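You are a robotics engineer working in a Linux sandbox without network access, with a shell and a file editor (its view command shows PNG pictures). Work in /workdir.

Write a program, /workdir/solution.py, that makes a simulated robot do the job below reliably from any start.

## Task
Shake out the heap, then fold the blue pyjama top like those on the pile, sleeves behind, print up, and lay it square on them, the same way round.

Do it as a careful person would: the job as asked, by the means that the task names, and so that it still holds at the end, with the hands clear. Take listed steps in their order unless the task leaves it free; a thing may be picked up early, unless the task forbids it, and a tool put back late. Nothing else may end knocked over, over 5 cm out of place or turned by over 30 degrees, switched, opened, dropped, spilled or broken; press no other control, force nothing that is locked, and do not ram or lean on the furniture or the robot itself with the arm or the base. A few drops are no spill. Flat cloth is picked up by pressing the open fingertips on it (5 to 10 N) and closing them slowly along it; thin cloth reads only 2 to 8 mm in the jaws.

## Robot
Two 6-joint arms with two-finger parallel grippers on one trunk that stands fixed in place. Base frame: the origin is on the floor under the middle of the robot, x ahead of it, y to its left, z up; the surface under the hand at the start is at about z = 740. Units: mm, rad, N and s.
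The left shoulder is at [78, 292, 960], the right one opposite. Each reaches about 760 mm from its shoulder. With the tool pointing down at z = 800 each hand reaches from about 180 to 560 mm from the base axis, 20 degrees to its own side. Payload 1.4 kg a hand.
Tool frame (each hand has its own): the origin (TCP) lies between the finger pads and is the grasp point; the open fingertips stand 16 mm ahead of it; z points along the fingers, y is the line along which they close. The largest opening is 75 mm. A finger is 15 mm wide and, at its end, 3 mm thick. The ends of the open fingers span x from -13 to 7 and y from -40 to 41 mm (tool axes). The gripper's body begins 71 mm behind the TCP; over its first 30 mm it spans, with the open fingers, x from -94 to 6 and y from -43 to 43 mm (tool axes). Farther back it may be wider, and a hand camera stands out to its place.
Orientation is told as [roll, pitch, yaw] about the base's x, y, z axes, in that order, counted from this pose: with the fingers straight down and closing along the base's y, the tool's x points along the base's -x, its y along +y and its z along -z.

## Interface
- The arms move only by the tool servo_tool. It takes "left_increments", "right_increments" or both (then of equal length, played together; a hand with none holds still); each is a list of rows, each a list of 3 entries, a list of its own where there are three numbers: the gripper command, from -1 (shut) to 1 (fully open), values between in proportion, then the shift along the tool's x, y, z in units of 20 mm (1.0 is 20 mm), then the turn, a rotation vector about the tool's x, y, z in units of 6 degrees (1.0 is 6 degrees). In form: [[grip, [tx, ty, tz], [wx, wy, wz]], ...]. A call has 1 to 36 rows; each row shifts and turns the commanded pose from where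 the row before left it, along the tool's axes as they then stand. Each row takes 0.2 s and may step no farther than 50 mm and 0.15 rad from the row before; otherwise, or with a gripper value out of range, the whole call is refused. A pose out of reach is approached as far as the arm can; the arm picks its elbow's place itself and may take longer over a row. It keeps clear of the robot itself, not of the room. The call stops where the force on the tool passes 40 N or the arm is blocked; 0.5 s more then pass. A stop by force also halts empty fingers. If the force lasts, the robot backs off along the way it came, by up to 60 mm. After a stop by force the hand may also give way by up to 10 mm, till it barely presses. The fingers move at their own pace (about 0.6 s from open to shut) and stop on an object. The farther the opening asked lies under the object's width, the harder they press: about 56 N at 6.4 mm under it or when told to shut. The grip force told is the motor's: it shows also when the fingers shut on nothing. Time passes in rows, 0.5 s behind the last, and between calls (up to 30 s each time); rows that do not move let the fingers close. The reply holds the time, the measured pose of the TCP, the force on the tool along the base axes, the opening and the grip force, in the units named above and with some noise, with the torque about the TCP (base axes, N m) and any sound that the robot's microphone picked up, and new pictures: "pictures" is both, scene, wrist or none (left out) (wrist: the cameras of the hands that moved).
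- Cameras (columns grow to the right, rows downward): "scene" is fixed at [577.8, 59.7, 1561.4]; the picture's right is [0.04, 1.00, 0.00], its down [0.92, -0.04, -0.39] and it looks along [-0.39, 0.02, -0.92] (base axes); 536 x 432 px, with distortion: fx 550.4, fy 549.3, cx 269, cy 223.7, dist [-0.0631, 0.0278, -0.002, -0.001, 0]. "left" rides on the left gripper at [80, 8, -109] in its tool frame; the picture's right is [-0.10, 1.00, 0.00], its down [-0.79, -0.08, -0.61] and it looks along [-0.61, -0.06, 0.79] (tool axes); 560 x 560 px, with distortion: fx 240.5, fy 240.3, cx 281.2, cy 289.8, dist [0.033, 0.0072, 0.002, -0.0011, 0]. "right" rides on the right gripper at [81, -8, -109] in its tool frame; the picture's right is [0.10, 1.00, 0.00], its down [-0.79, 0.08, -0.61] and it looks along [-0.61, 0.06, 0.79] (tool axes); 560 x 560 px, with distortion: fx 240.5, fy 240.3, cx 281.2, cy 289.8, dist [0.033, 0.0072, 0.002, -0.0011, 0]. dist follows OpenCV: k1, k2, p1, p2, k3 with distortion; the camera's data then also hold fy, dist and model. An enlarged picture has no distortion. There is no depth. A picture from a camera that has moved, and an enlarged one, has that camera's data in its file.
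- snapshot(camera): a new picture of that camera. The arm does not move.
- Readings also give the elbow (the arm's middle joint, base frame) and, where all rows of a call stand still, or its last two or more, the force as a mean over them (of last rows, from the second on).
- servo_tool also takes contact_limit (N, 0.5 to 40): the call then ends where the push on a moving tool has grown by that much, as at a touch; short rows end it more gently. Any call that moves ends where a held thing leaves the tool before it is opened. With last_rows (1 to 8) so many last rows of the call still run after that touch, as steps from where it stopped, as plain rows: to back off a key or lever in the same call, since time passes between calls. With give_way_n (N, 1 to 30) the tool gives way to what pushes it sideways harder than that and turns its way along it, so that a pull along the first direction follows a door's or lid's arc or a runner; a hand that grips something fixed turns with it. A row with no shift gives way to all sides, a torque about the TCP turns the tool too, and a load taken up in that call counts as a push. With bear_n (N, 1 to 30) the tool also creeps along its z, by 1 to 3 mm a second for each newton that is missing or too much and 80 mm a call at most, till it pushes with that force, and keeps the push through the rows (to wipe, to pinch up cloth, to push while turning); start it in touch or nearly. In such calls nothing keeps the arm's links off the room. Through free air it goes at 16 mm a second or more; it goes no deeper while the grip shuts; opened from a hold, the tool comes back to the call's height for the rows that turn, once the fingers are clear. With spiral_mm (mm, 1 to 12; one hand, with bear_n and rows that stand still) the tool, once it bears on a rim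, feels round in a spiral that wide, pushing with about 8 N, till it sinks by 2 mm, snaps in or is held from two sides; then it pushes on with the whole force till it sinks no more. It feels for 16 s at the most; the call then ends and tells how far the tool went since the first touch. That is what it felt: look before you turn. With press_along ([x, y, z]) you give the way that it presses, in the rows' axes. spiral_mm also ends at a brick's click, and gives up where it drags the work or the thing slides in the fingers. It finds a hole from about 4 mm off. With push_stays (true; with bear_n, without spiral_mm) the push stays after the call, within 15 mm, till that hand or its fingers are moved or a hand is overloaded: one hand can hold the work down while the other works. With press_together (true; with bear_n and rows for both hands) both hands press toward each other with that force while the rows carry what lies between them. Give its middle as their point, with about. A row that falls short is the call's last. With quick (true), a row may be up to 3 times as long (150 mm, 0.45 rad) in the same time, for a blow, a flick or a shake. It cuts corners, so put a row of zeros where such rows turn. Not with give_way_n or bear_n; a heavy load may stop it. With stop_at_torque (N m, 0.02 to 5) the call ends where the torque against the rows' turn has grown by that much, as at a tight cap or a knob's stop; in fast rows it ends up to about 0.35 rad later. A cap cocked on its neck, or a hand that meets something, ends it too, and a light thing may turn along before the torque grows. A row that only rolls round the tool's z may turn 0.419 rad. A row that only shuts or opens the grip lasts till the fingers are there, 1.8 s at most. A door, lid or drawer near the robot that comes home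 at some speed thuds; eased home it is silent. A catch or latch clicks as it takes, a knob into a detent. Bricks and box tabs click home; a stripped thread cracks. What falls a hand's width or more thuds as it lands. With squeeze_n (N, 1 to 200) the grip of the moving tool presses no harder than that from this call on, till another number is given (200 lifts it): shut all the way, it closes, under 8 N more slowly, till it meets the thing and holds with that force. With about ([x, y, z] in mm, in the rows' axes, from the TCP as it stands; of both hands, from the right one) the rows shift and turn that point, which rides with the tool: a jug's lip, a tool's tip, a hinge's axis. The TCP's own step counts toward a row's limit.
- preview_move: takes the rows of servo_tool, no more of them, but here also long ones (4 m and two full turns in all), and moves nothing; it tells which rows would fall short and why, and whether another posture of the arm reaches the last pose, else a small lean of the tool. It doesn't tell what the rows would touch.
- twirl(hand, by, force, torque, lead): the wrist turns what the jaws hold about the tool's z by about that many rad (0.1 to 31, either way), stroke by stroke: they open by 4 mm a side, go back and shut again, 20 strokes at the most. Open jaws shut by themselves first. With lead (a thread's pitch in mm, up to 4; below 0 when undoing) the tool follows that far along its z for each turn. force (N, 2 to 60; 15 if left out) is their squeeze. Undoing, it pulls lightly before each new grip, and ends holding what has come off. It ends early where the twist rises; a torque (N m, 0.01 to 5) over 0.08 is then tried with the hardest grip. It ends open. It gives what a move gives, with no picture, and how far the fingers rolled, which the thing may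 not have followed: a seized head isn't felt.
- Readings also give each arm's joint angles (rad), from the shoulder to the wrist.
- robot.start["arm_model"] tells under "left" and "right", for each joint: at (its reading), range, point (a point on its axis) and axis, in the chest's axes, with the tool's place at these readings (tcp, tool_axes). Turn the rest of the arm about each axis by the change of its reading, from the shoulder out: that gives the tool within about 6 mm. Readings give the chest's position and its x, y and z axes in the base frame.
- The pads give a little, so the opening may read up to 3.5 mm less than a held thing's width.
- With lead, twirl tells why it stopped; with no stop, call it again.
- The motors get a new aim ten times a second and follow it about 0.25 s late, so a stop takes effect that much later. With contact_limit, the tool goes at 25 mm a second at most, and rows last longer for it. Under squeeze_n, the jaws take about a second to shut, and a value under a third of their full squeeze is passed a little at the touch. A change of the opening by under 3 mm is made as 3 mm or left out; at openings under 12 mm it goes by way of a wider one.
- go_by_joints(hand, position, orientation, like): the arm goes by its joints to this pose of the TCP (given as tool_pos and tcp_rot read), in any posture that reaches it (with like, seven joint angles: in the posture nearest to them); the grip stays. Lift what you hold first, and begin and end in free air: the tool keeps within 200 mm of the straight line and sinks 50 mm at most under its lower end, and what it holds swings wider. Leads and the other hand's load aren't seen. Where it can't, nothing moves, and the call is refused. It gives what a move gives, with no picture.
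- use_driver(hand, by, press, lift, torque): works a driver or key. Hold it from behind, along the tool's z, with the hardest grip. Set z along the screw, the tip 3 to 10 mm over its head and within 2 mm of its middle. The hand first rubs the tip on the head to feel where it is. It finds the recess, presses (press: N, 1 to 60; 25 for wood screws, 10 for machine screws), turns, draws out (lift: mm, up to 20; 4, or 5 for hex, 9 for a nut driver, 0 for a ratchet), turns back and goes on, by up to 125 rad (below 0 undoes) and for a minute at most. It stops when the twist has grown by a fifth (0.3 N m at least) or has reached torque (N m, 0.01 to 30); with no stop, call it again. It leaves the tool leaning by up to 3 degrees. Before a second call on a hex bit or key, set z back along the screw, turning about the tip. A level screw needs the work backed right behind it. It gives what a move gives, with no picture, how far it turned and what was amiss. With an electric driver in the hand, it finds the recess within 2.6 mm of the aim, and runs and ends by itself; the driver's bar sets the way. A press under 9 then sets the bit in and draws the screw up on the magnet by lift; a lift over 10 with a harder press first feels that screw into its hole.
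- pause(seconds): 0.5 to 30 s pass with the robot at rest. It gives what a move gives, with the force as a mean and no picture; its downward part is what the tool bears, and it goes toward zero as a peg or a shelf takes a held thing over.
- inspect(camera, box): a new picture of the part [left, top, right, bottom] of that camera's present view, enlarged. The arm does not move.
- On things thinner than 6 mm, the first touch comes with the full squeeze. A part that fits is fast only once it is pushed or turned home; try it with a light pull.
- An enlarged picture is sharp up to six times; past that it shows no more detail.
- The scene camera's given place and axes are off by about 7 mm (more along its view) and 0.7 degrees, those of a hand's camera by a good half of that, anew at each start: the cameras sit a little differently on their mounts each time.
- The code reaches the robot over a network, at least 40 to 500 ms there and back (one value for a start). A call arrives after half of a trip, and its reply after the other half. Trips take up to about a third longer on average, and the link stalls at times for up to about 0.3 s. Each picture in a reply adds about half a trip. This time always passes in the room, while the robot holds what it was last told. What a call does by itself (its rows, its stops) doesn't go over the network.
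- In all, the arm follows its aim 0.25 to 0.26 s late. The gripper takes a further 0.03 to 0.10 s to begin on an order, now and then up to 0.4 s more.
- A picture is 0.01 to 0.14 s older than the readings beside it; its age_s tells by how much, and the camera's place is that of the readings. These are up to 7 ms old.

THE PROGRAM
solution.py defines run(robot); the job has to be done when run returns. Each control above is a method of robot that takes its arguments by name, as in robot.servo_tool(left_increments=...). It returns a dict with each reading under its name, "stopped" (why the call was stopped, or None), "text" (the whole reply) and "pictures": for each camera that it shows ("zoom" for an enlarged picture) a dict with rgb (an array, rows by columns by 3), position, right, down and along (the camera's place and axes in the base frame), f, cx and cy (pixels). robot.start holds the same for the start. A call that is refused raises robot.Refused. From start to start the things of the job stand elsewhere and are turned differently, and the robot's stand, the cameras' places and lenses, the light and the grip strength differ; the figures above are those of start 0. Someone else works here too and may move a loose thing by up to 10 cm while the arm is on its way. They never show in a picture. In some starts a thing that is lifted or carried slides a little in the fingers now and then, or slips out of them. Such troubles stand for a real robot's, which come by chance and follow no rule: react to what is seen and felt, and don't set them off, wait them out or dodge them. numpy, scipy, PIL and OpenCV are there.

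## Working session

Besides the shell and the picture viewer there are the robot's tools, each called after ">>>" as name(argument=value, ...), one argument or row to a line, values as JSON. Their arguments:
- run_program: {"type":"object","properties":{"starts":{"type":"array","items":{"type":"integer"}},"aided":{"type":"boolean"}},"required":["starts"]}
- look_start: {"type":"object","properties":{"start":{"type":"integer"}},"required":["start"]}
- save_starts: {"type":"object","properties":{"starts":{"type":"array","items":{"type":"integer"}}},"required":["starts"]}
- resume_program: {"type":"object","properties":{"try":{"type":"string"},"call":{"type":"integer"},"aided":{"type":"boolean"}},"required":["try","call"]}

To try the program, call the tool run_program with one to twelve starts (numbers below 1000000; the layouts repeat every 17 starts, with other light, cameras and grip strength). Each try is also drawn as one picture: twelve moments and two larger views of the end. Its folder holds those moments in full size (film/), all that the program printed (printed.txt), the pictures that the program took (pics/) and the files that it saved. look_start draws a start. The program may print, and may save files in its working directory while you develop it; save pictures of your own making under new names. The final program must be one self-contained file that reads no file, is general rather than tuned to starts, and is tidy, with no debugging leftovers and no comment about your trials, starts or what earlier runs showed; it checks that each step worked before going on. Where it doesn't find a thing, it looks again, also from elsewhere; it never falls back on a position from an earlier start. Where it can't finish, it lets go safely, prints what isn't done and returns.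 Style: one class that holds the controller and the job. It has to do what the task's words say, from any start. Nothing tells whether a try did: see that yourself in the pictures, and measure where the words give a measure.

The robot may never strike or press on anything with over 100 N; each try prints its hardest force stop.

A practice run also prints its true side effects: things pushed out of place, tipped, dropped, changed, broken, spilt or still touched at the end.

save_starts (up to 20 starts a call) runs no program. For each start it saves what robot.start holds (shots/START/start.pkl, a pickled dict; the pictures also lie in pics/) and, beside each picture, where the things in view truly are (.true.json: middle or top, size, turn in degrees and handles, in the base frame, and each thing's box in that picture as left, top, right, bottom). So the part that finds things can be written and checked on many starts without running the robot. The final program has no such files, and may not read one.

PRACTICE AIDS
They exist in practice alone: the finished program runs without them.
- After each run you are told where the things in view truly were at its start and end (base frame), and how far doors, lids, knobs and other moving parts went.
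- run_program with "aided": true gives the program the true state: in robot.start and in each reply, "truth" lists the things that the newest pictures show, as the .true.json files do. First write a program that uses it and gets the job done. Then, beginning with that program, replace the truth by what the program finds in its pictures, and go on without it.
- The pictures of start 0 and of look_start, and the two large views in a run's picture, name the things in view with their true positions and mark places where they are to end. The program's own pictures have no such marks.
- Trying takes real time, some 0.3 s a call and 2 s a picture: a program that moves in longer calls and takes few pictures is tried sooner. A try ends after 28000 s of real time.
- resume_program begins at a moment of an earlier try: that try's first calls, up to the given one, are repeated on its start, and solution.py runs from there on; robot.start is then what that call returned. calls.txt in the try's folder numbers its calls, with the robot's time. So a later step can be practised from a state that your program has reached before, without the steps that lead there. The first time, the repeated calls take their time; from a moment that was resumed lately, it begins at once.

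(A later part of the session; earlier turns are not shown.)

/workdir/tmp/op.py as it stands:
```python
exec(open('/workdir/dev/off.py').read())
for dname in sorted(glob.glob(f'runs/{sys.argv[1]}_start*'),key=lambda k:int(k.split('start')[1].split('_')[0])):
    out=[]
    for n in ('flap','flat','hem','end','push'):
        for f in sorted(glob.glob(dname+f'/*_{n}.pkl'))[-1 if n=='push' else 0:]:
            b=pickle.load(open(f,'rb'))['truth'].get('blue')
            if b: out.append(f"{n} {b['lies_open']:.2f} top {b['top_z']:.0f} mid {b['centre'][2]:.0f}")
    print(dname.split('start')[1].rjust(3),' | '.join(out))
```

>>> run_program(
  starts=[0,2,3,4,5,6,7,9,11,12,14,15],
  aided=true,
)

```text
start 0: the program ran to its end; ended at 305 s after 119 calls; force stops 0; side effects: none; picture: runs/029_start0/film.png
truly, at the start (base frame, mm): blue pyjama top middle [461.0, 95.0, 771.0], its own corners (two of the hem, then the upper outer ends) [[383.0, 87.0, 741.0], [456.0, 97.0, 742.0], [514.0, -6.0, 741.0], [406.0, 169.0, 741.0]], the middle of its top edge [546.0, 72.0, 745.0], 20% lying open
truly, at the end (base frame, mm): blue pyjama top middle [517.0, -516.0, 793.0], its own corners (two of the hem, then the upper outer ends) [[588.0, -519.0, 783.0], [593.0, -544.0, 790.0], [547.0, -507.0, 797.0], [504.0, -564.0, 783.0]], the middle of its top edge [634.0, -520.0, 783.0], 28% lying open

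start 2: the program ran to its end; ended at 399 s after 179 calls; force stops 1, the hardest at 40 N; side effects: none; picture: runs/029_start2/film.png
truly, at the start (base frame, mm): blue pyjama top middle [428.0, 15.0, 771.0], its own corners (two of the hem, then the upper outer ends) [[379.0, 75.0, 741.0], [427.0, 20.0, 742.0], [373.0, -85.0, 741.0], [461.0, 102.0, 741.0]], the middle of its top edge [456.0, -69.0, 745.0], 21% lying open
truly, at the end (base frame, mm): blue pyjama top middle [57.0, -618.0, 795.0], its own corners (two of the hem, then the upper outer ends) [[78.0, -706.0, 783.0], [42.0, -716.0, 783.0], [91.0, -631.0, 790.0], [25.0, -628.0, 783.0]], the middle of its top edge [93.0, -723.0, 793.0], 28% lying open

start 3: the program ran to its end; ended at 347 s after 140 calls; force stops 0; side effects: none; picture: runs/029_start3/film.png
truly, at the start (base frame, mm): blue pyjama top middle [360.0, 139.0, 771.0], its own corners (two of the hem, then the upper outer ends) [[291.0, 101.0, 741.0], [354.0, 139.0, 742.0], [447.0, 66.0, 741.0], [280.0, 186.0, 741.0]], the middle of its top edge [447.0, 151.0, 745.0], 21% lying open
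truly, at the end (base frame, mm): blue pyjama top middle [349.0, -486.0, 794.0], its own corners (two of the hem, then the upper outer ends) [[342.0, -542.0, 791.0], [352.0, -438.0, 803.0], [397.0, -498.0, 796.0], [357.0, -548.0, 786.0]], the middle of its top edge [458.0, -551.0, 783.0], 28% lying open; folded orange pyjama top middle [392.0, -523.0, 771.0], turned -120.0 degrees; folded green pyjama top middle [393.0, -510.0, 750.0], turned -121.0 degrees

start 4: the program ran to its end; ended at 340 s after 155 calls; force stops 0; side effects: none; picture: runs/029_start4/film.png
truly, at the start (base frame, mm): blue pyjama top middle [475.0, 56.0, 771.0], its own corners (two of the hem, then the upper outer ends) [[398.0, 42.0, 741.0], [470.0, 58.0, 742.0], [536.0, -40.0, 741.0], [414.0, 126.0, 741.0]], the middle of its top edge [562.0, 40.0, 745.0], 21% lying open
truly, at the end (base frame, mm): blue pyjama top middle [419.0, -588.0, 799.0], its own corners (two of the hem, then the upper outer ends) [[505.0, -626.0, 783.0], [491.0, -646.0, 783.0], [449.0, -561.0, 793.0], [399.0, -622.0, 782.0]], the middle of its top edge [518.0, -634.0, 790.0], 26% lying open

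start 5: the program ran to its end; ended at 345 s after 140 calls; force stops 0; side effects: none; picture: runs/029_start5/film.png
truly, at the start (base frame, mm): blue pyjama top middle [436.0, 78.0, 771.0], its own corners (two of the hem, then the upper outer ends) [[358.0, 70.0, 741.0], [431.0, 80.0, 742.0], [488.0, -23.0, 741.0], [381.0, 153.0, 741.0]], the middle of its top edge [521.0, 55.0, 745.0], 20% lying open
truly, at the end (base frame, mm): blue pyjama top middle [331.0, -701.0, 795.0], its own corners (two of the hem, then the upper outer ends) [[434.0, -714.0, 783.0], [397.0, -752.0, 794.0], [366.0, -694.0, 796.0], [313.0, -719.0, 791.0]], the middle of its top edge [438.0, -722.0, 787.0], 28% lying open

start 6: the program ran to its end; ended at 272 s after 101 calls; force stops 0; side effects: pyjama pile was pushed out of place; picture: runs/029_start6/film.png
truly, at the start (base frame, mm): blue pyjama top middle [521.0, 175.0, 771.0], its own corners (two of the hem, then the upper outer ends) [[443.0, 182.0, 741.0], [516.0, 178.0, 742.0], [553.0, 66.0, 741.0], [481.0, 259.0, 741.0]], the middle of its top edge [600.0, 136.0, 745.0], 21% lying open
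truly, at the end (base frame, mm): blue pyjama top middle [463.0, -195.0, 796.0], its own corners (two of the hem, then the upper outer ends) [[498.0, -228.0, 791.0], [497.0, -291.0, 784.0], [503.0, -221.0, 788.0], [410.0, -210.0, 783.0]], the middle of its top edge [540.0, -280.0, 786.0], 27% lying open; folded orange pyjama top middle [478.0, -231.0, 771.0], turned -142.0 degrees; folded green pyjama top middle [475.0, -226.0, 750.0], turned -145.0 degrees

start 7: the program ran to its end; ended at 405 s after 153 calls; force stops 0; side effects: none; picture: runs/029_start7/film.png
truly, at the start (base frame, mm): blue pyjama top middle [496.0, 72.0, 771.0], its own corners (two of the hem, then the upper outer ends) [[459.0, 140.0, 741.0], [496.0, 77.0, 742.0], [422.0, -15.0, 741.0], [544.0, 151.0, 741.0]], the middle of its top edge [507.0, -16.0, 745.0], 20% lying open
truly, at the end (base frame, mm): blue pyjama top middle [36.0, -571.0, 794.0], its own corners (two of the hem, then the upper outer ends) [[131.0, -559.0, 783.0], [139.0, -611.0, 784.0], [62.0, -566.0, 802.0], [43.0, -607.0, 782.0]], the middle of its top edge [144.0, -572.0, 787.0], 28% lying open

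start 9: the program ran to its end; ended at 234 s after 88 calls; force stops 0; side effects: pyjama pile was pushed out of place; picture: runs/029_start9/film.png
truly, at the start (base frame, mm): blue pyjama top middle [443.0, 264.0, 771.0], its own corners (two of the hem, then the upper outer ends) [[382.0, 216.0, 741.0], [437.0, 263.0, 742.0], [541.0, 207.0, 741.0], [357.0, 298.0, 741.0]], the middle of its top edge [528.0, 290.0, 745.0], 20% lying open
truly, at the end (base frame, mm): blue pyjama top middle [501.0, 268.0, 749.0], its own corners (two of the hem, then the upper outer ends) [[661.0, 289.0, 742.0], [482.0, 160.0, 741.0], [404.0, 157.0, 741.0], [604.0, 381.0, 746.0]], the middle of its top edge [582.0, 204.0, 749.0], 50% lying open; folded orange pyjama top middle [563.0, -74.0, 771.0], turned -115.0 degrees; folded green pyjama top middle [563.0, -68.0, 750.0], turned -118.0 degrees

start 11: the program ran to its end; ended at 326 s after 118 calls; force stops 0; side effects: pyjama pile was pushed out of place; picture: runs/029_start11/film.png
truly, at the start (base frame, mm): blue pyjama top middle [452.0, 57.0, 771.0], its own corners (two of the hem, then the upper outer ends) [[374.0, 61.0, 741.0], [447.0, 60.0, 742.0], [489.0, -50.0, 741.0], [409.0, 140.0, 741.0]], the middle of its top edge [533.0, 22.0, 745.0], 21% lying open
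truly, at the end (base frame, mm): blue pyjama top middle [463.0, -236.0, 796.0], its own corners (two of the hem, then the upper outer ends) [[564.0, -265.0, 783.0], [485.0, -322.0, 797.0], [505.0, -237.0, 795.0], [448.0, -245.0, 790.0]], the middle of its top edge [536.0, -315.0, 786.0], 27% lying open; folded orange pyjama top middle [470.0, -255.0, 771.0], turned -135.0 degrees; folded green pyjama top middle [461.0, -247.0, 750.0], turned -136.0 degrees

start 12: the program ran to its end; ended at 309 s after 134 calls; force stops 0; side effects: none; picture: runs/029_start12/film.png
truly, at the start (base frame, mm): blue pyjama top middle [547.0, 114.0, 771.0], its own corners (two of the hem, then the upper outer ends) [[469.0, 103.0, 741.0], [541.0, 116.0, 742.0], [603.0, 16.0, 741.0], [488.0, 186.0, 741.0]], the middle of its top edge [633.0, 95.0, 745.0], 20% lying open
truly, at the end (base frame, mm): blue pyjama top middle [497.0, -555.0, 796.0], its own corners (two of the hem, then the upper outer ends) [[523.0, -573.0, 791.0], [484.0, -524.0, 807.0], [556.0, -548.0, 788.0], [462.0, -583.0, 791.0]], the middle of its top edge [621.0, -566.0, 784.0], 27% lying open

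start 14: the program ran to its end; ended at 301 s after 131 calls; force stops 0; side effects: none; picture: runs/029_start14/film.png
truly, at the start (base frame, mm): blue pyjama top middle [373.0, 100.0, 771.0], its own corners (two of the hem, then the upper outer ends) [[295.0, 90.0, 741.0], [367.0, 102.0, 742.0], [428.0, 1.0, 741.0], [315.0, 173.0, 741.0]], the middle of its top edge [459.0, 79.0, 745.0], 20% lying open
truly, at the end (base frame, mm): blue pyjama top middle [453.0, -646.0, 797.0], its own corners (two of the hem, then the upper outer ends) [[532.0, -688.0, 786.0], [525.0, -733.0, 783.0], [513.0, -630.0, 792.0], [426.0, -674.0, 783.0]], the middle of its top edge [547.0, -697.0, 787.0], 26% lying open

start 15: the program ran to its end; ended at 328 s after 128 calls; force stops 0; side effects: none; picture: runs/029_start15/film.png
truly, at the start (base frame, mm): blue pyjama top middle [399.0, 142.0, 771.0], its own corners (two of the hem, then the upper outer ends) [[324.0, 163.0, 741.0], [395.0, 146.0, 742.0], [411.0, 29.0, 741.0], [375.0, 232.0, 741.0]], the middle of its top edge [470.0, 90.0, 745.0], 20% lying open
truly, at the end (base frame, mm): blue pyjama top middle [411.0, -655.0, 795.0], its own corners (two of the hem, then the upper outer ends) [[521.0, -646.0, 784.0], [510.0, -694.0, 783.0], [414.0, -624.0, 794.0], [408.0, -664.0, 782.0]], the middle of its top edge [512.0, -674.0, 794.0], 28% lying open
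```

```bash
cd /workdir && export OMP_NUM_THREADS=1 && for k in 0 2 3 4 5 6 7 9 11 12 14 15; do echo "== $(head -1 runs/029_start$k/log.txt | sed 's/\[(755[^]]*\]/LONG/; s/\[(-58[^]]*\]/S2/')"; grep -hE "^(hem \[|FLAT|HALF|RESULT|left off|missed|SCORE|SETB|EXC)" runs/029_start$k/log.txt | cut -c1-190;  grep -h "^score" runs/029_start$k/log.txt | tail -1; grep -c "^push to" runs/029_start$k/log.txt; done; python3 tmp/op.py 029; python3 dev/st.py 029 '0,2,3,4,5,7' 'flap:-1,flat:-1,hem:-1,end,push:-1' 1.6 5
```

```text
== 0 {'HEM_INSET': (6, 20)}
hem [[597.0, 148.0], [601.0, -152.0]] 300
FLAT -178 s 17.0 449.0 sides [-146.3  157.4]
HALF L 225 skew 1.3 packet [   8. -190.] [226. 174.] body 8.0
left offset [ 5.3 20.8]
HALF L 224 skew 1.4 packet [   9. -190.] [225. 175.] body 9.0
RESULT [-130.  -82.] [102.  98.] area 35496
SCORE corners [[81, -82], [68, 92], [-148, 83], [-127, -79]] neck [83. 12.] top 820.0 own [[37, 11], [45, -14], [-4, 15], [-42, -47]]
score corners [[-107, -95], [91, -79], [61, 91], [-151, 68]] neck [85. 15.] top 820.0 own [[39, 8], [49, -16], [-3, 12], [-35, -53]]
5
== 2 {'HEM_INSET': (12, 20), 'PILE_LAY': S2}
hem [[587.0, 127.0], [578.0, -165.0]] 292
FLAT 177 s 13.0 446.0 sides [-158.2  144.1]
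HALF L 218 skew 0.1 packet [   5. -210.] [220. 199.] body 5.0
left offset [-5.2 -6. ]
HALF L 219 skew -0.0 packet [   4. -211.] [220. 200.] body 4.0
RESULT [-120.  -80.] [104. 102.] area 37304
SCORE corners [[105, -76], [95, 94], [-113, 89], [-114, -62]] neck [96. 14.] top 830.0 own [[77, 8], [74, -33], [8, 41], [-14, -20]]
score corners [[105, -77], [93, 91], [-118, 83], [-114, -68]] neck [95. 13.] top 829.0 own [[74, 3], [73, -34], [6, 38], [-16, -24]]
11
== 3 {'HEM_INSET': (6, 20), 'HEM_LAY': LONG, 'LINE_SHAKE': 60}
hem [[621.0, 142.0], [609.0, -158.0]] 300
FLAT 179 s 13.0 445.0 sides [-158.5  143.6]
HALF L 208 skew -2.2 packet [   7. -228.] [213. 199.] body 7.0
left offset [-16.8  -0.1]
HALF L 209 skew -2.2 packet [   5. -227.] [213. 198.] body 5.0
RESULT [-146.  -84.] [88. 98.] area 36512
SCORE corners [[69, -83], [72, 99], [-162, 74], [-112, -81]] neck [78. 12.] top 830.0 own [[-26, -37], [-71, 56], [-1, 28], [-12, -36]]
score corners [[61, -87], [67, 94], [-155, 78], [-126, -83]] neck [71.  9.] top 829.0 own [[-34, -41], [-77, 54], [-8, 24], [-18, -39]]
6
== 4 {'HEM_INSET': (12, 20), 'HEM_LAY': LONG, 'PILE_LAY': S2}
hem [[608.0, 153.0], [620.0, -149.0]] 302
FLAT 176 s 15.0 424.0 sides [-156.9  149.4]
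HALF L 219 skew 0.2 packet [  12. -221.] [220. 189.] body 12.0
left offset [-9.1 -1.7]
HALF L 218 skew 0.4 packet [  13. -219.] [219. 188.] body 13.0
RESULT [-108.  -82.] [104. 106.] area 35592
SCORE corners [[90, -85], [91, 85], [-101, 77], [-116, -68]] neck [96.  9.] top 842.0 own [[81, 13], [79, -14], [2, 45], [-15, -31]]
score corners [[103, -80], [97, 89], [-92, 79], [-108, -66]] neck [106.   9.] top 842.0 own [[90, 11], [87, -13], [12, 45], [-7, -32]]
8
== 5 {'HEM_INSET': (0, 20), 'LINE_SHAKE': 60}
hem [[647.0, 139.0], [605.0, -153.0]] 295
FLAT 176 s 12.0 452.0 sides [-159.6  147. ]
HALF L 218 skew 4.0 packet [   6. -223.] [219. 187.] body 6.0
left offset [-11.4 -14.3]
HALF L 216 skew 3.8 packet [   8. -220.] [218. 185.] body 8.0
RESULT [-110.  -84.] [102. 102.] area 35944
SCORE corners [[92, -79], [92, 98], [-118, 95], [-114, -70]] neck [95. 26.] top 824.0 own [[86, 34], [64, -15], [16, 31], [-26, -10]]
score corners [[95, -82], [82, 98], [-123, 84], [-113, -81]] neck [91. 25.] top 821.0 own [[84, 31], [63, -17], [14, 26], [-27, -17]]
6
== 6 {'HEM_INSET': (6, 20), 'PILE_LAY': S2, 'FORCE': 'flat', 'PUSH': False}
hem [[610.0, 157.0], [594.0, -141.0]] 298
FLAT -178 s 12.0 415.0 sides [-153.7  162.1]
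SETBACK the top does not lie flat
hem [[623.0, 171.0], [627.0, -127.0]] 298
FLAT 171 s 11.0 412.0 sides [-152.   156.1]
HALF L 218 skew 0.8 packet [   7. -215.] [221. 229.] body 7.0
left offset [-1.4 -3.6]
HALF L 220 skew 1.1 packet [   6. -211.] [221. 229.] body 6.0
RESULT [-130.  -84.] [92. 94.] area 33520
SCORE corners [[85, -73], [68, 89], [-144, 86], [-120, -63]] neck [77. 19.] top 822.0 own [[10, 18], [59, -22], [8, 26], [-58, -41]]
0
== 7 {'HEM_INSET': (6, 20), 'HEM_LAY': LONG}
hem [[600.0, 144.0], [610.0, -150.0]] 294
FLAT 178 s 9.0 441.0 sides [-156.5  155.3]
HALF L 221 skew 0.8 packet [   0. -217.] [221. 194.] body 0.0
left offset [-10.6  -1. ]
HALF L 221 skew 1.0 packet [   2. -220.] [222. 192.] body 2.0
RESULT [-114.  -80.] [102. 102.] area 34592
SCORE corners [[-106, -72], [96, -82], [87, 95], [-122, 85]] neck [92. 16.] top 823.0 own [[77, 28], [90, -24], [11, 16], [-6, -27]]
score corners [[-119, -76], [87, -84], [76, 96], [-135, 81]] neck [82. 15.] top 819.0 own [[68, 27], [80, -24], [0, 14], [-16, -28]]
6
== 9 {'HEM_INSET': (12, 20)}
hem [[620.0, 165.0], [633.0, -121.0]] 286
FLAT 167 s 8.0 422.0 sides [-155.3  152.4]
HALF L 215 skew 0.9 packet [   0. -208.] [218. 193.] body 0.0
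EXC Unfinished('the pile does not come within reach of both hands') [('run', 1405), ('work', 1339), ('fetch_pile', 1009)]
0
== 11 {'HEM_INSET': (12, 20), 'FORCE': 'half', 'PUSH': False}
hem [[611.0, 131.0], [591.0, -167.0]] 299
FLAT -179 s 20.0 417.0 sides [-150.6  160.4]
HALF L 209 skew 2.5 packet [  12. -200.] [211. 189.] body 12.0
SETBACK the fold across the top is not straight
hem [[617.0, 167.0], [635.0, -131.0]] 299
FLAT 168 s 15.0 394.0 sides [-148.6  157.4]
HALF L 209 skew 1.7 packet [  14. -211.] [210. 211.] body 14.0
left offset [-16.7 -15.7]
HALF L 211 skew 1.8 packet [  12. -210.] [212. 213.] body 12.0
RESULT [-106.  -88.] [100. 110.] area 33968
SCORE corners [[81, -93], [78, 100], [-106, 96], [-112, -66]] neck [89.  4.] top 831.0 own [[74, 59], [58, -37], [12, 37], [-23, -8]]
0
== 12 {'HEM_INSET': (0, 20), 'PILE_LAY': S2, 'HEM_LAY': LONG}
hem [[633.0, 153.0], [617.0, -153.0]] 306
FLAT 176 s 15.0 420.0 sides [-156.2  144. ]
HALF L 219 skew 2.0 packet [  13. -207.] [221. 179.] body 13.0
left offset [-12.2 -15.1]
HALF L 221 skew 2.1 packet [  11. -208.] [222. 180.] body 11.0
RESULT [-138.  -72.] [ 92. 116.] area 34904
SCORE corners [[82, -67], [82, 91], [-147, 100], [-113, -74]] neck [77. 36.] top 828.0 own [[-18, 15], [-65, 56], [10, 46], [-76, -6]]
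score corners [[83, -62], [76, 96], [-152, 91], [-114, -79]] neck [74. 40.] top 828.0 own [[-20, 13], [-68, 53], [7, 44], [-78, -9]]
6
== 14 {'HEM_INSET': (6, 20), 'PILE_LAY': S2, 'LINE_SHAKE': 60}
hem [[636.0, 130.0], [606.0, -174.0]] 305
FLAT 174 s 13.0 449.0 sides [-160.5  151. ]
HALF L 215 skew 2.0 packet [  11. -210.] [217. 225.] body 11.0
left offset [-6.3 -9.4]
HALF L 215 skew 2.1 packet [  10. -208.] [217. 224.] body 10.0
RESULT [-132.  -80.] [98. 96.] area 35604
SCORE corners [[95, -74], [91, 82], [-130, 72], [-115, -65]] neck [82. 12.] top 831.0 own [[64, 12], [80, -31], [19, 54], [-35, -27]]
score corners [[97, -72], [89, 84], [-126, 64], [-114, -68]] neck [83. 13.] top 838.0 own [[65, 13], [81, -29], [20, 54], [-34, -28]]
5
== 15 {'HEM_INSET': (12, 20), 'HEM_LAY': LONG, 'LINE_SHAKE': 60}
hem [[560.0, 164.0], [550.0, -122.0]] 286
FLAT -178 s 22.0 421.0 sides [-140.3  159.3]
HALF L 219 skew 0.6 packet [   6. -183.] [221. 179.] body 6.0
left offset [-2.5 29.5]
HALF L 217 skew 0.9 packet [   7. -182.] [219. 180.] body 7.0
RESULT [-128. -102.] [ 90. 102.] area 39448
SCORE corners [[80, -95], [88, 77], [-125, 83], [-120, -103]] neck [70. -8.] top 820.0 own [[75, 21], [72, -29], [-34, 26], [-34, -16]]
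score corners [[81, -94], [87, 75], [-125, 79], [-116, -108]] neck [71. -9.] top 819.0 own [[74, 21], [73, -29], [-35, 22], [-33, -19]]
5
  0 flap 0.69 top 773 mid 747 | flat 0.91 top 770 mid 745 | hem 0.49 top 778 mid 749 | hem 0.49 top 778 mid 749 | end 0.28 top 820 mid 794 | push 0.28 top 820 mid 793
  2 flap 0.65 top 771 mid 746 | flat 0.92 top 769 mid 745 | hem 0.51 top 779 mid 748 | hem 0.51 top 779 mid 748 | end 0.28 top 830 mid 795 | push 0.28 top 829 mid 795
  3 flap 0.69 top 773 mid 747 | flat 0.88 top 771 mid 745 | hem 0.50 top 775 mid 749 | hem 0.50 top 775 mid 749 | end 0.28 top 830 mid 796 | push 0.28 top 829 mid 794
  4 flap 0.69 top 772 mid 747 | flat 0.87 top 778 mid 746 | hem 0.51 top 774 mid 748 | hem 0.51 top 774 mid 748 | end 0.26 top 842 mid 799 | push 0.26 top 842 mid 799
  5 flap 0.69 top 770 mid 746 | flat 0.92 top 781 mid 745 | hem 0.51 top 774 mid 749 | hem 0.51 top 774 mid 749 | end 0.28 top 824 mid 795 | push 0.28 top 821 mid 795
  6 flap 0.69 top 765 mid 746 | flap 0.72 top 763 mid 745 | flat 0.90 top 765 mid 745 | flat 0.82 top 772 mid 746 | hem 0.52 top 772 mid 748 | hem 0.52 top 772 mid 748 | end 0.27 top 822 mid 796
  7 flap 0.70 top 773 mid 745 | flat 0.96 top 770 mid 744 | hem 0.50 top 773 mid 748 | hem 0.50 top 773 mid 748 | end 0.27 top 823 mid 795 | push 0.28 top 819 mid 794
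  9 flap 0.70 top 773 mid 746 | flat 0.82 top 770 mid 746 | hem 0.50 top 770 mid 749
 11 flap 0.68 top 770 mid 746 | flap 0.72 top 772 mid 747 | flat 0.89 top 772 mid 745 | flat 0.78 top 774 mid 747 | hem 0.50 top 773 mid 748 | hem 0.51 top 773 mid 748 | hem 0.51 top 773 mid 748 | end 0.27 top 831 mid 796
 12 flap 0.69 top 769 mid 746 | flat 0.77 top 767 mid 746 | hem 0.48 top 774 mid 750 | hem 0.48 top 774 mid 750 | end 0.27 top 828 mid 797 | push 0.27 top 828 mid 796
 14 flap 0.68 top 766 mid 746 | flat 0.90 top 770 mid 746 | hem 0.52 top 774 mid 748 | hem 0.52 top 774 mid 748 | end 0.27 top 831 mid 798 | push 0.26 top 838 mid 797
 15 flap 0.65 top 772 mid 746 | flat 0.85 top 774 mid 746 | hem 0.48 top 781 mid 750 | hem 0.48 top 781 mid 750 | end 0.29 top 820 mid 795 | push 0.28 top 819 mid 795
```

View /workdir/tmp/a.png

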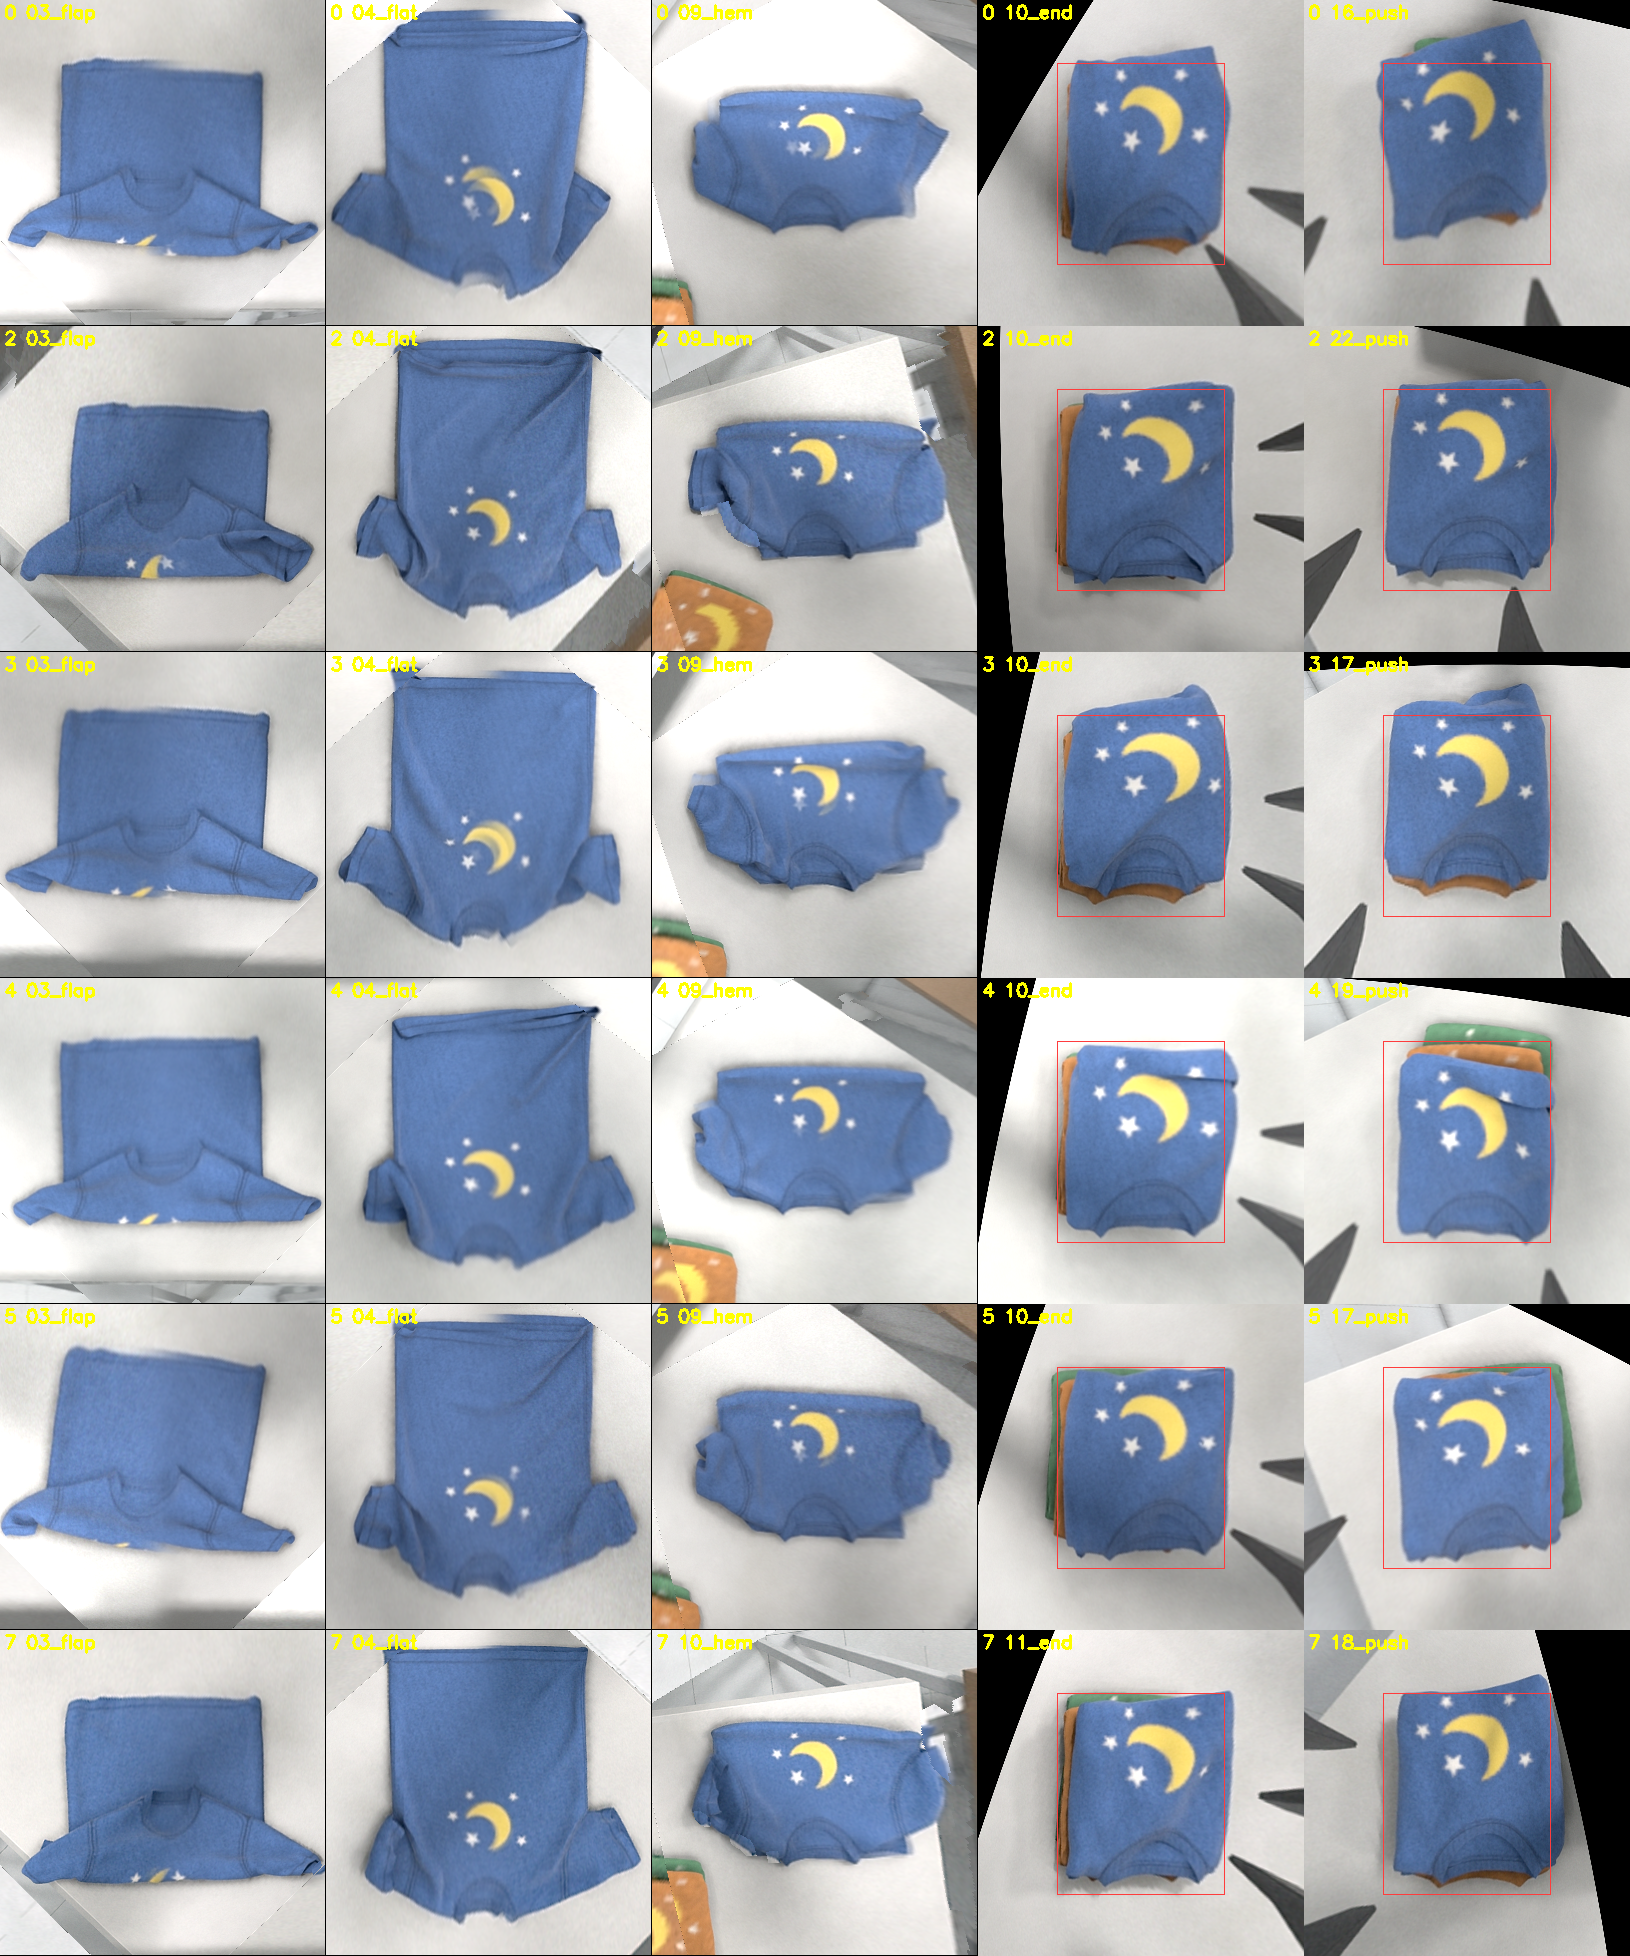

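```bash
cd /workdir && export OMP_NUM_THREADS=1 && for r in 028 029; do for d in runs/${r}_start*; do echo "== $d $(grep -E '^SCORE' $d/log.txt | sed 's/.*own/own/')  $(grep -E '^TRUE' $d/log.txt | tail -1 | sed 's/.*own/half/')"; grep -B5 "^line width" $d/log.txt | grep -E "^t " | sed -n '1p;2p' | cut -d'|' -f2- ; grep -B12 "^line width" $d/log.txt | grep -E "^(shift|mark) " | tr '\n' ' '; echo; done; done | cut -c1-230
```

```text
== runs/028_start0 own [[71, -14], [71, -75], [-39, 10], [16, -41]]  half [[47, -189], [20, 80], [125, 155], [107, -200]] top 777.0
 l [399 151 782] e[3 2 7] F[1 0 1] g43.5 | r [491   3 782] e[-3  1 -4] F[ 6  2 -1] g43.5
 l [397 150 748] e[ 4  2 11] F[-2  1  7] g43.8 | r [493   2 748] e[ 3  3 13] F[-2 -1  5] g43.5
shift left [-4. -1.] [-3.7 -1.5] 0.97 mark [-9.3 -1.6] 2.2 shift right [ -5. -10.] [-6.6 -5.5] 0.99 
== runs/028_start1 own [[-45, 31], [-92, 34], [-62, 18], [7, 105]]  half [[-67, -1], [36, 264], [117, 231], [-1, -67]] top 778.0
 l [452  13 782] e[-2  1  3] F[-4  0  1] g44.0 | r [ 436 -126  782] e[1 3 6] F[-1  0  2] g44.0
 l [453  12 748] e[ 2 -2 12] F[-3  2  5] g44.0 | r [ 435 -128  748] e[ 5  4 14] F[0 0 5] g44.0
shift left [17.  1.] [17.  -0.1] 0.85 shift right [ 4. -2.] [ 4.  -0.7] 0.99 
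== runs/028_start10 own [[85, 35], [89, -77], [-17, -1], [10, -27]]  half [[38, -146], [19, 86], [107, 248], [104, -114]] top 776.0
 l [375 166 782] e[2 0 5] F[-2  1  2] g43.9 | r [477  23 782] e[-2  1 10] F[-3 -1  1] g43.9
 l [373 166 748] e[ 4 -1  9] F[-1 -1  7] g43.9 | r [478  22 748] e[ 3  4 15] F[-5 -3  3] g43.9
mark [ 1.  -1.9] -0.9 shift left [-5. -1.] [-0.9  0.8] 0.98 mark [-6.1 13.4] -2.3 shift right [-2. -2.] [2.2 1.7] 0.97 
== runs/028_start12 own [[85, 11], [71, -75], [19, -21], [-29, -42]]  half [[7, -80], [43, 139], [110, 187], [124, -138]] top 775.0
 l [407 190 782] e[ 2 -3  4] F[-1  0  2] g43.9 | r [492  33 782] e[0 4 6] F[-5 -2  2] g44.4
 l [405 192 748] e[ 4 -2 13] F[-2  1  8] g43.9 | r [491  30 748] e[ 4  3 16] F[1 1 4] g44.4
mark [-8.4  3.1] -1.5 shift left [-7.  5.] [-7.5  1.2] 0.96 mark [ 5.9 -6.8] 1.8 shift right [ 3. -2.] [ 2.6 -0.1] 0.99 
== runs/028_start13 own [[79, -31], [80, -88], [-37, 13], [-13, -46]]  half [[40, -166], [16, 110], [136, 160], [138, -207]] top 781.0
 l [355 158 782] e[ 0 -2  6] F[-1 -1  2] g43.8 | r [452   5 782] e[ 1  1 11] F[0 0 2] g43.9
 l [355 159 748] e[ 4 -3 10] F[-2  0  7] g43.8 | r [452   4 748] e[ 2  1 12] F[-1 -1  3] g43.9
mark [-2.2  4. ] -1.5 shift left [-2.  4.] [-0.8  1.9] 0.96 mark [ 3.  -4.6] 1.7 shift right [ 5. -5.] [ 1.7 -2.6] 0.91 
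== runs/028_start16 own [[93, -15], [56, -66], [-23, -23], [4, -49]]  half [[24, -63], [55, 98], [104, 155], [124, -105]] top 774.0
 l [377  97 782] e[ 1 -1  4] F[0 0 2] g43.9 | r [425 -78 782] e[0 3 4] F[1 0 2] g44.1
 l [377  97 748] e[ 4 -3 11] F[-1  0  6] g44.1 | r [426 -80 748] e[ 4  2 13] F[-1  1  5] g43.9
mark [-2.4  3.2] -0.7 shift left [0. 2.] [-1.6  0.4] 0.97 mark [-1.4 -2.4] 0.8 shift right [ -3. -11.] [-0.6 -5.1] 0.99 
== runs/028_start2 own [[76, -17], [61, -61], [-11, 11], [-15, -44]]  half [[26, -164], [45, 85], [95, 132], [111, -189]] top 773.0
 l [355 133 782] e[ 2 -1  5] F[-1  0  2] g43.8 | r [421 -29 782] e[2 1 7] F[0 0 1] g43.8
 l [354 133 748] e[ 7 -3 13] F[0 0 9] g43.8 | r [420 -30 748] e[ 5  3 14] F[-2 -1  6] g43.8
mark [-5.6 -0.2] -0.7 shift left [-2.  1.] [-5.2 -1.1] 0.98 mark [-0.6  2. ] 1.5 shift right [-1.  1.] [-0.   0.6] 1.0 
== runs/028_start3 own [[100, 6], [79, -56], [0, 9], [8, -53]]  half [[22, -161], [26, 145], [111, 195], [121, -228]] top 770.0
 l [360 176 782] e[0 0 5] F[ 0 -1  3] g44.1 | r [457  19 782] e[ 1  0 10] F[-1 -1  2] g44.5
 l [360 176 748] e[ 3 -1 12] F[-2  0 10] g44.1 | r [456  19 748] e[ 2  2 12] F[-1  2  4] g44.5
mark [-6.9  5.1] -1.1 shift left [-9.  9.] [-5.8  3.3] 0.98 mark [ 2.5 -4.4] 3.0 shift right [  7. -10.] [ 2.8 -4.8] 0.97 
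== runs/028_start4 own [[78, -23], [94, -100], [24, -74], [-4, -49]]  half [[96, -149], [9, 116], [86, 176], [141, -183]] top 784.0
 l [381 137 782] e[3 0 5] F[0 0 2] g43.8 | r [477 -13 782] e[0 3 9] F[0 0 2] g44.1
 l [379 137 748] e[ 6 -2 10] F[0 1 7] g43.8 | r [477 -15 748] e[ 1  4 11] F[-1  0  3] g44.1
mark [-6.9  0.1] -1.6 shift left [-8.  5.] [-7.1  0.5] 0.97 mark [ 8.6 -7.2] 2.0 shift right [ 9. -6.] [ 5.5 -1.7] 0.93 
== runs/028_start5 own [[74, -21], [70, -66], [-18, 10], [-17, -43]]  half [[21, -178], [22, 84], [76, 197], [94, -234]] top 770.0
 l [356 161 782] e[ 2 -2  5] F[1 0 2] g44.5 | r [459  13 782] e[ 5  1 10] F[-1  0  2] g43.9
 l [354 162 748] e[ 8 -4 14] F[-2  1 10] g44.5 | r [456  13 748] e[ 8  2 14] F[0 1 3] g43.9
mark [-10.1   2. ] -0.8 shift left [-7.  8.] [-8.9  0.2] 0.97 mark [ 0.3 -1.4] 0.8 shift right [ 5. -4.] [ 1.1 -2.6] 0.98 
== runs/028_start7 own [[76, -38], [77, -97], [4, 0], [-14, -35]]  half [[36, -169], [8, 114], [96, 131], [110, -239]] top 772.0
 l [357 156 782] e[3 0 4] F[0 0 2] g44.4 | r [459  10 782] e[ 0  3 11] F[1 0 0] g44.4
 l [355 156 748] e[ 6 -2 12] F[-2  2 11] g44.4 | r [459   8 748] e[ 1  3 13] F[0 1 2] g44.4
shift left [-2.  0.] [-1.7 -0.5] 0.94 mark [0.3 1.3] 1.7 shift right [ 7. -1.] [ 2.  -1.2] 0.98 
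== runs/028_start8 own [[80, -18], [93, -69], [4, 29], [-12, -31]]  half [[40, -164], [13, 115], [125, 178], [118, -207]] top 773.0
 l [388 158 782] e[2 1 6] F[0 0 2] g44.1 | r [499   6 782] e[-1  2  9] F[-6 -2  1] g43.8
 l [386 157 748] e[ 4  0 14] F[-2  3  8] g44.1 | r [500   5 748] e[ 2  5 15] F[3 2 4] g43.8
mark [-6.6 -2.6] -0.5 shift left [-3.  2.] [-6.9 -2.3] 0.96 mark [ 6.1 -3.8] -0.0 shift right [ 13. -10.] [ 6.1 -3.8] 0.98 
== runs/029_start0 own [[37, 11], [45, -14], [-4, 15], [-42, -47]]  half [[24, -155], [71, 122], [118, 151], [153, -191]] top 778.0
 l [411 167 782] e[2 0 8] F[ 0 -1  2] g44.4 | r [501   7 782] e[-2  0  5] F[-2  0  2] g44.1
 l [410 166 748] e[ 5  0 12] F[0 0 4] g44.4 | r [502   7 748] e[ 1  3 15] F[-2  0  3] g44.1
mark [2.7 1.1] -1.1 shift left [-3. -2.] [2.3 1.7] 0.98 mark [-7.1 -2.9] 2.6 shift right [ 1. -6.] [-5.2 -5.6] 1.0 
== runs/029_start11 own [[74, 59], [58, -37], [12, 37], [-23, -8]]  half [[33, -151], [75, 118], [113, 211], [144, -173]] top 773.0
 l [389 172 782] e[4 1 3] F[1 0 2] g44.0 | r [505  22 782] e[-2  0  9] F[-6 -2  2] g43.6
 l [386 171 748] e[ 4  2 13] F[-2  1  9] g44.0 | r [506  22 748] e[ 2  1 13] F[-2  0  2] g43.6
mark [-14.    2.1] 0.2 shift left [-11.  11.] [-13.8   1.8] 0.99 mark [18.2 -7.1] 0.4 shift right [ 8. -6.] [11.7  2.9] 0.99 
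== runs/029_start12 own [[-18, 15], [-65, 56], [10, 46], [-76, -6]]  half [[38, -148], [93, 81], [107, 171], [139, -164]] top 774.0
 l [389 170 782] e[4 3 5] F[1 2 2] g44.1 | r [500  11 782] e[-3  3  5] F[-1 -1  1] g44.0
 l [387 168 748] e[ 5  2 13] F[-1  1  8] g44.1 | r [502   9 748] e[ 2  4 12] F[4 1 3] g44.0
mark [-12.6  -3.4] 1.2 shift left [-11.   9.] [-15.1   0.7] 0.97 mark [2.9 1.2] -3.1 shift right [ 1. -3.] [3.3 0.7] 1.0 
== runs/029_start14 own [[64, 12], [80, -31], [19, 54], [-35, -27]]  half [[34, -158], [46, 129], [94, 220], [150, -192]] top 774.0
 l [396 161 748] e[ 5  1 13] F[-1  2  8] g44.5 | r [506  12 748] e[ 2  3 14] F[0 0 3] g43.7
 l [396 161 747] e[ 8  0 14] F[0 1 8] g3.1 | r [506  12 731] e[ 9  9 28] F[0 0 7] g5.5
mark [-9.7  0.5] -0.5 shift left [-7.  5.] [-9.3 -0.1] 0.98 mark [3.8 2.2] 1.3 shift right [1. 1.] [3.7 2.4] 0.98 
== runs/029_start15 own [[75, 21], [72, -29], [-34, 26], [-34, -16]]  half [[13, -138], [56, 99], [122, 173], [126, -148]] top 781.0
 l [426 161 748] e[ 4 -1 11] F[0 0 6] g43.9 | r [519   6 747] e[ 2  3 17] F[-8 -3  4] g43.6
 l [426 161 743] e[ 6 -2 16] F[-2  1  8] g6.1 | r [519   6 734] e[ 7 11 27] F[-3 -1  6] g4.3
mark [11.4 -0.1] 1.9 shift left [-3. -1.] [6.9 6. ] 0.98 shift right [ 0. -4.] [-0.8 -1.3] 0.99 
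== runs/029_start2 own [[77, 8], [74, -33], [8, 41], [-14, -20]]  half [[26, -166], [40, 59], [75, 183], [106, -179]] top 779.0
 l [364 100 782] e[4 3 5] F[ 0 -1  1] g44.0 | r [457 -56 782] e[2 2 7] F[-2  0  1] g43.9
 l [361  98 748] e[ 6  0 13] F[-2  3 10] g44.0 | r [456 -57 748] e[ 5  3 14] F[0 1 4] g43.8
mark [-6.3 -3.6] 0.2 shift left [-3. -3.] [-6.2 -3.9] 0.98 mark [ 1.6 -0.9] 0.4 shift right [1. 0.] [1.  0.3] 0.98 
== runs/029_start3 own [[-26, -37], [-71, 56], [-1, 28], [-12, -36]]  half [[43, -167], [55, 108], [113, 156], [127, -204]] top 775.0
 l [392 164 748] e[ 4  0 13] F[-2  1  8] g44.5 | r [491   8 748] e[ 2  2 14] F[0 1 2] g44.1
 l [392 164 747] e[ 8 -3 14] F[-2  1  8] g6.1 | r [491   8 732] e[ 7  9 27] F[3 1 7] g6.8
mark [-8.8  6.7] -0.0 shift left [-8.  8.] [-6.5  3. ] 0.97 mark [ 4.5 -6.5] -0.4 shift right [ 3. -8.] [ 2.1 -2.7] 0.99 
== runs/029_start4 own [[81, 13], [79, -14], [2, 45], [-15, -31]]  half [[34, -146], [55, 139], [118, 178], [132, -184]] top 774.0
 l [390 139 782] e[3 2 6] F[ 0 -1  2] g43.8 | r [499 -17 782] e[-1  1  8] F[-3 -2  1] g43.8
 l [388 137 748] e[ 5  2 11] F[-1  1  7] g43.8 | r [500 -17 748] e[ 2  3 12] F[0 1 3] g43.8
mark [-7.8  1.1] -0.6 shift left [-6.  5.] [-7.1 -0. ] 0.98 mark [ 9.8 -6.7] -0.1 shift right [  3. -11.] [ 6.7 -1.8] 0.97 
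== runs/029_start5 own [[86, 34], [64, -15], [16, 31], [-26, -10]]  half [[5, -129], [73, 101], [107, 169], [124, -196]] top 774.0
 l [388 163 748] e[ 4  1 14] F[-2  1  9] g43.9 | r [505   6 748] e[ 4  4 14] F[0 0 3] g43.9
 l [388 163 748] e[ 8 -2 13] F[-2  0  7] g4.4 | r [505   6 732] e[ 9  9 28] F[1 1 7] g5.2
mark [-9.3  3.1] -0.1 shift left [-11.   7.] [-9.   2.8] 0.98 mark [ 6.1 -0.3] -0.1 shift right [11. -4.] [ 6.8 -1.5] 0.98 
== runs/029_start6 own [[10, 18], [59, -22], [8, 26], [-58, -41]]  half [[13, -137], [53, 152], [92, 231], [129, -194]] top 772.0
 l [400 159 782] e[4 2 8] F[0 0 1] g43.9 | r [511  14 781] e[-1  0  8] F[-1 -1  1] g43.9
 l [397 158 748] e[ 5  2 12] F[-1  1  6] g43.9 | r [512  14 747] e[ 1  3 14] F[-1  0  4] g43.9
mark [-7.1 -2.2] -0.6 shift left [-4. -1.] [-6.3 -3.3] 0.98 mark [0.4 1.3] 2.8 shift right [1. 0.] [1.1 0.3] 1.0 
== runs/029_start7 own [[77, 28], [90, -24], [11, 16], [-6, -27]]  half [[17, -147], [57, 95], [79, 182], [127, -187]] top 773.0
 l [406 190 782] e[2 1 7] F[0 0 2] g43.7 | r [518  39 782] e[0 0 8] F[-4 -4  1] g43.7
 l [404 189 748] e[ 3  2 12] F[-2  1  7] g43.7 | r [518  39 748] e[ 3  3 15] F[7 4 3] g43.7
mark [-5.6 -1.4] -1.3 shift left [-2.  2.] [-5.1 -2.1] 0.97 mark [ 2.4 -0.7] 1.7 shift right [ 0. -1.] [1.3 0.7] 1.0 
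== runs/029_start9   half [[16, -133], [59, 83], [114, 138], [120, -162]] top 770.0
```

```bash
cd /workdir && export OMP_NUM_THREADS=1 && python3 dev/st.py 029 '6,9,11,12,14,15' 'cuffs:-1,flap:-1,flat:-1,hem:-1,end' 1.6 5; grep -E "PILE|cuffs" runs/029_start9/log.txt
```

```text
PILE right true [ 772. -237.] 48.0 seen [-23.2   9.1] 1 green [0.2 4.2] -2.0
cuffs [[333.0, 300.0], [549.0, 198.0]]
cuffs [[341.0, 310.0], [507.0, 80.0]]
PILE right true [ 772. -237.] 48.0 seen [-23.    9.3] 2 green [0.2 4.2] -2.0
PILE right true [555. -91.] -13.0 seen [-18.6  -8.7] 0 green [-6.5  1.6] -3.0
PILE right true [563. -75.] -24.0 seen [-16.4  -9.6] -1 green [-2.4  5.5] -4.0
PILE right true [563. -74.] -25.0 seen [-16.   -9.7] -1 green [-2.1  4.5] -3.0
PILE right true [563. -74.] -25.0 seen [-17.6 -10.1] -1 green [-2.1  4.5] -3.0
PILE right true [563. -74.] -25.0 seen [-16.9  -9.2] 0 green [-2.5  5.4] -3.0
```

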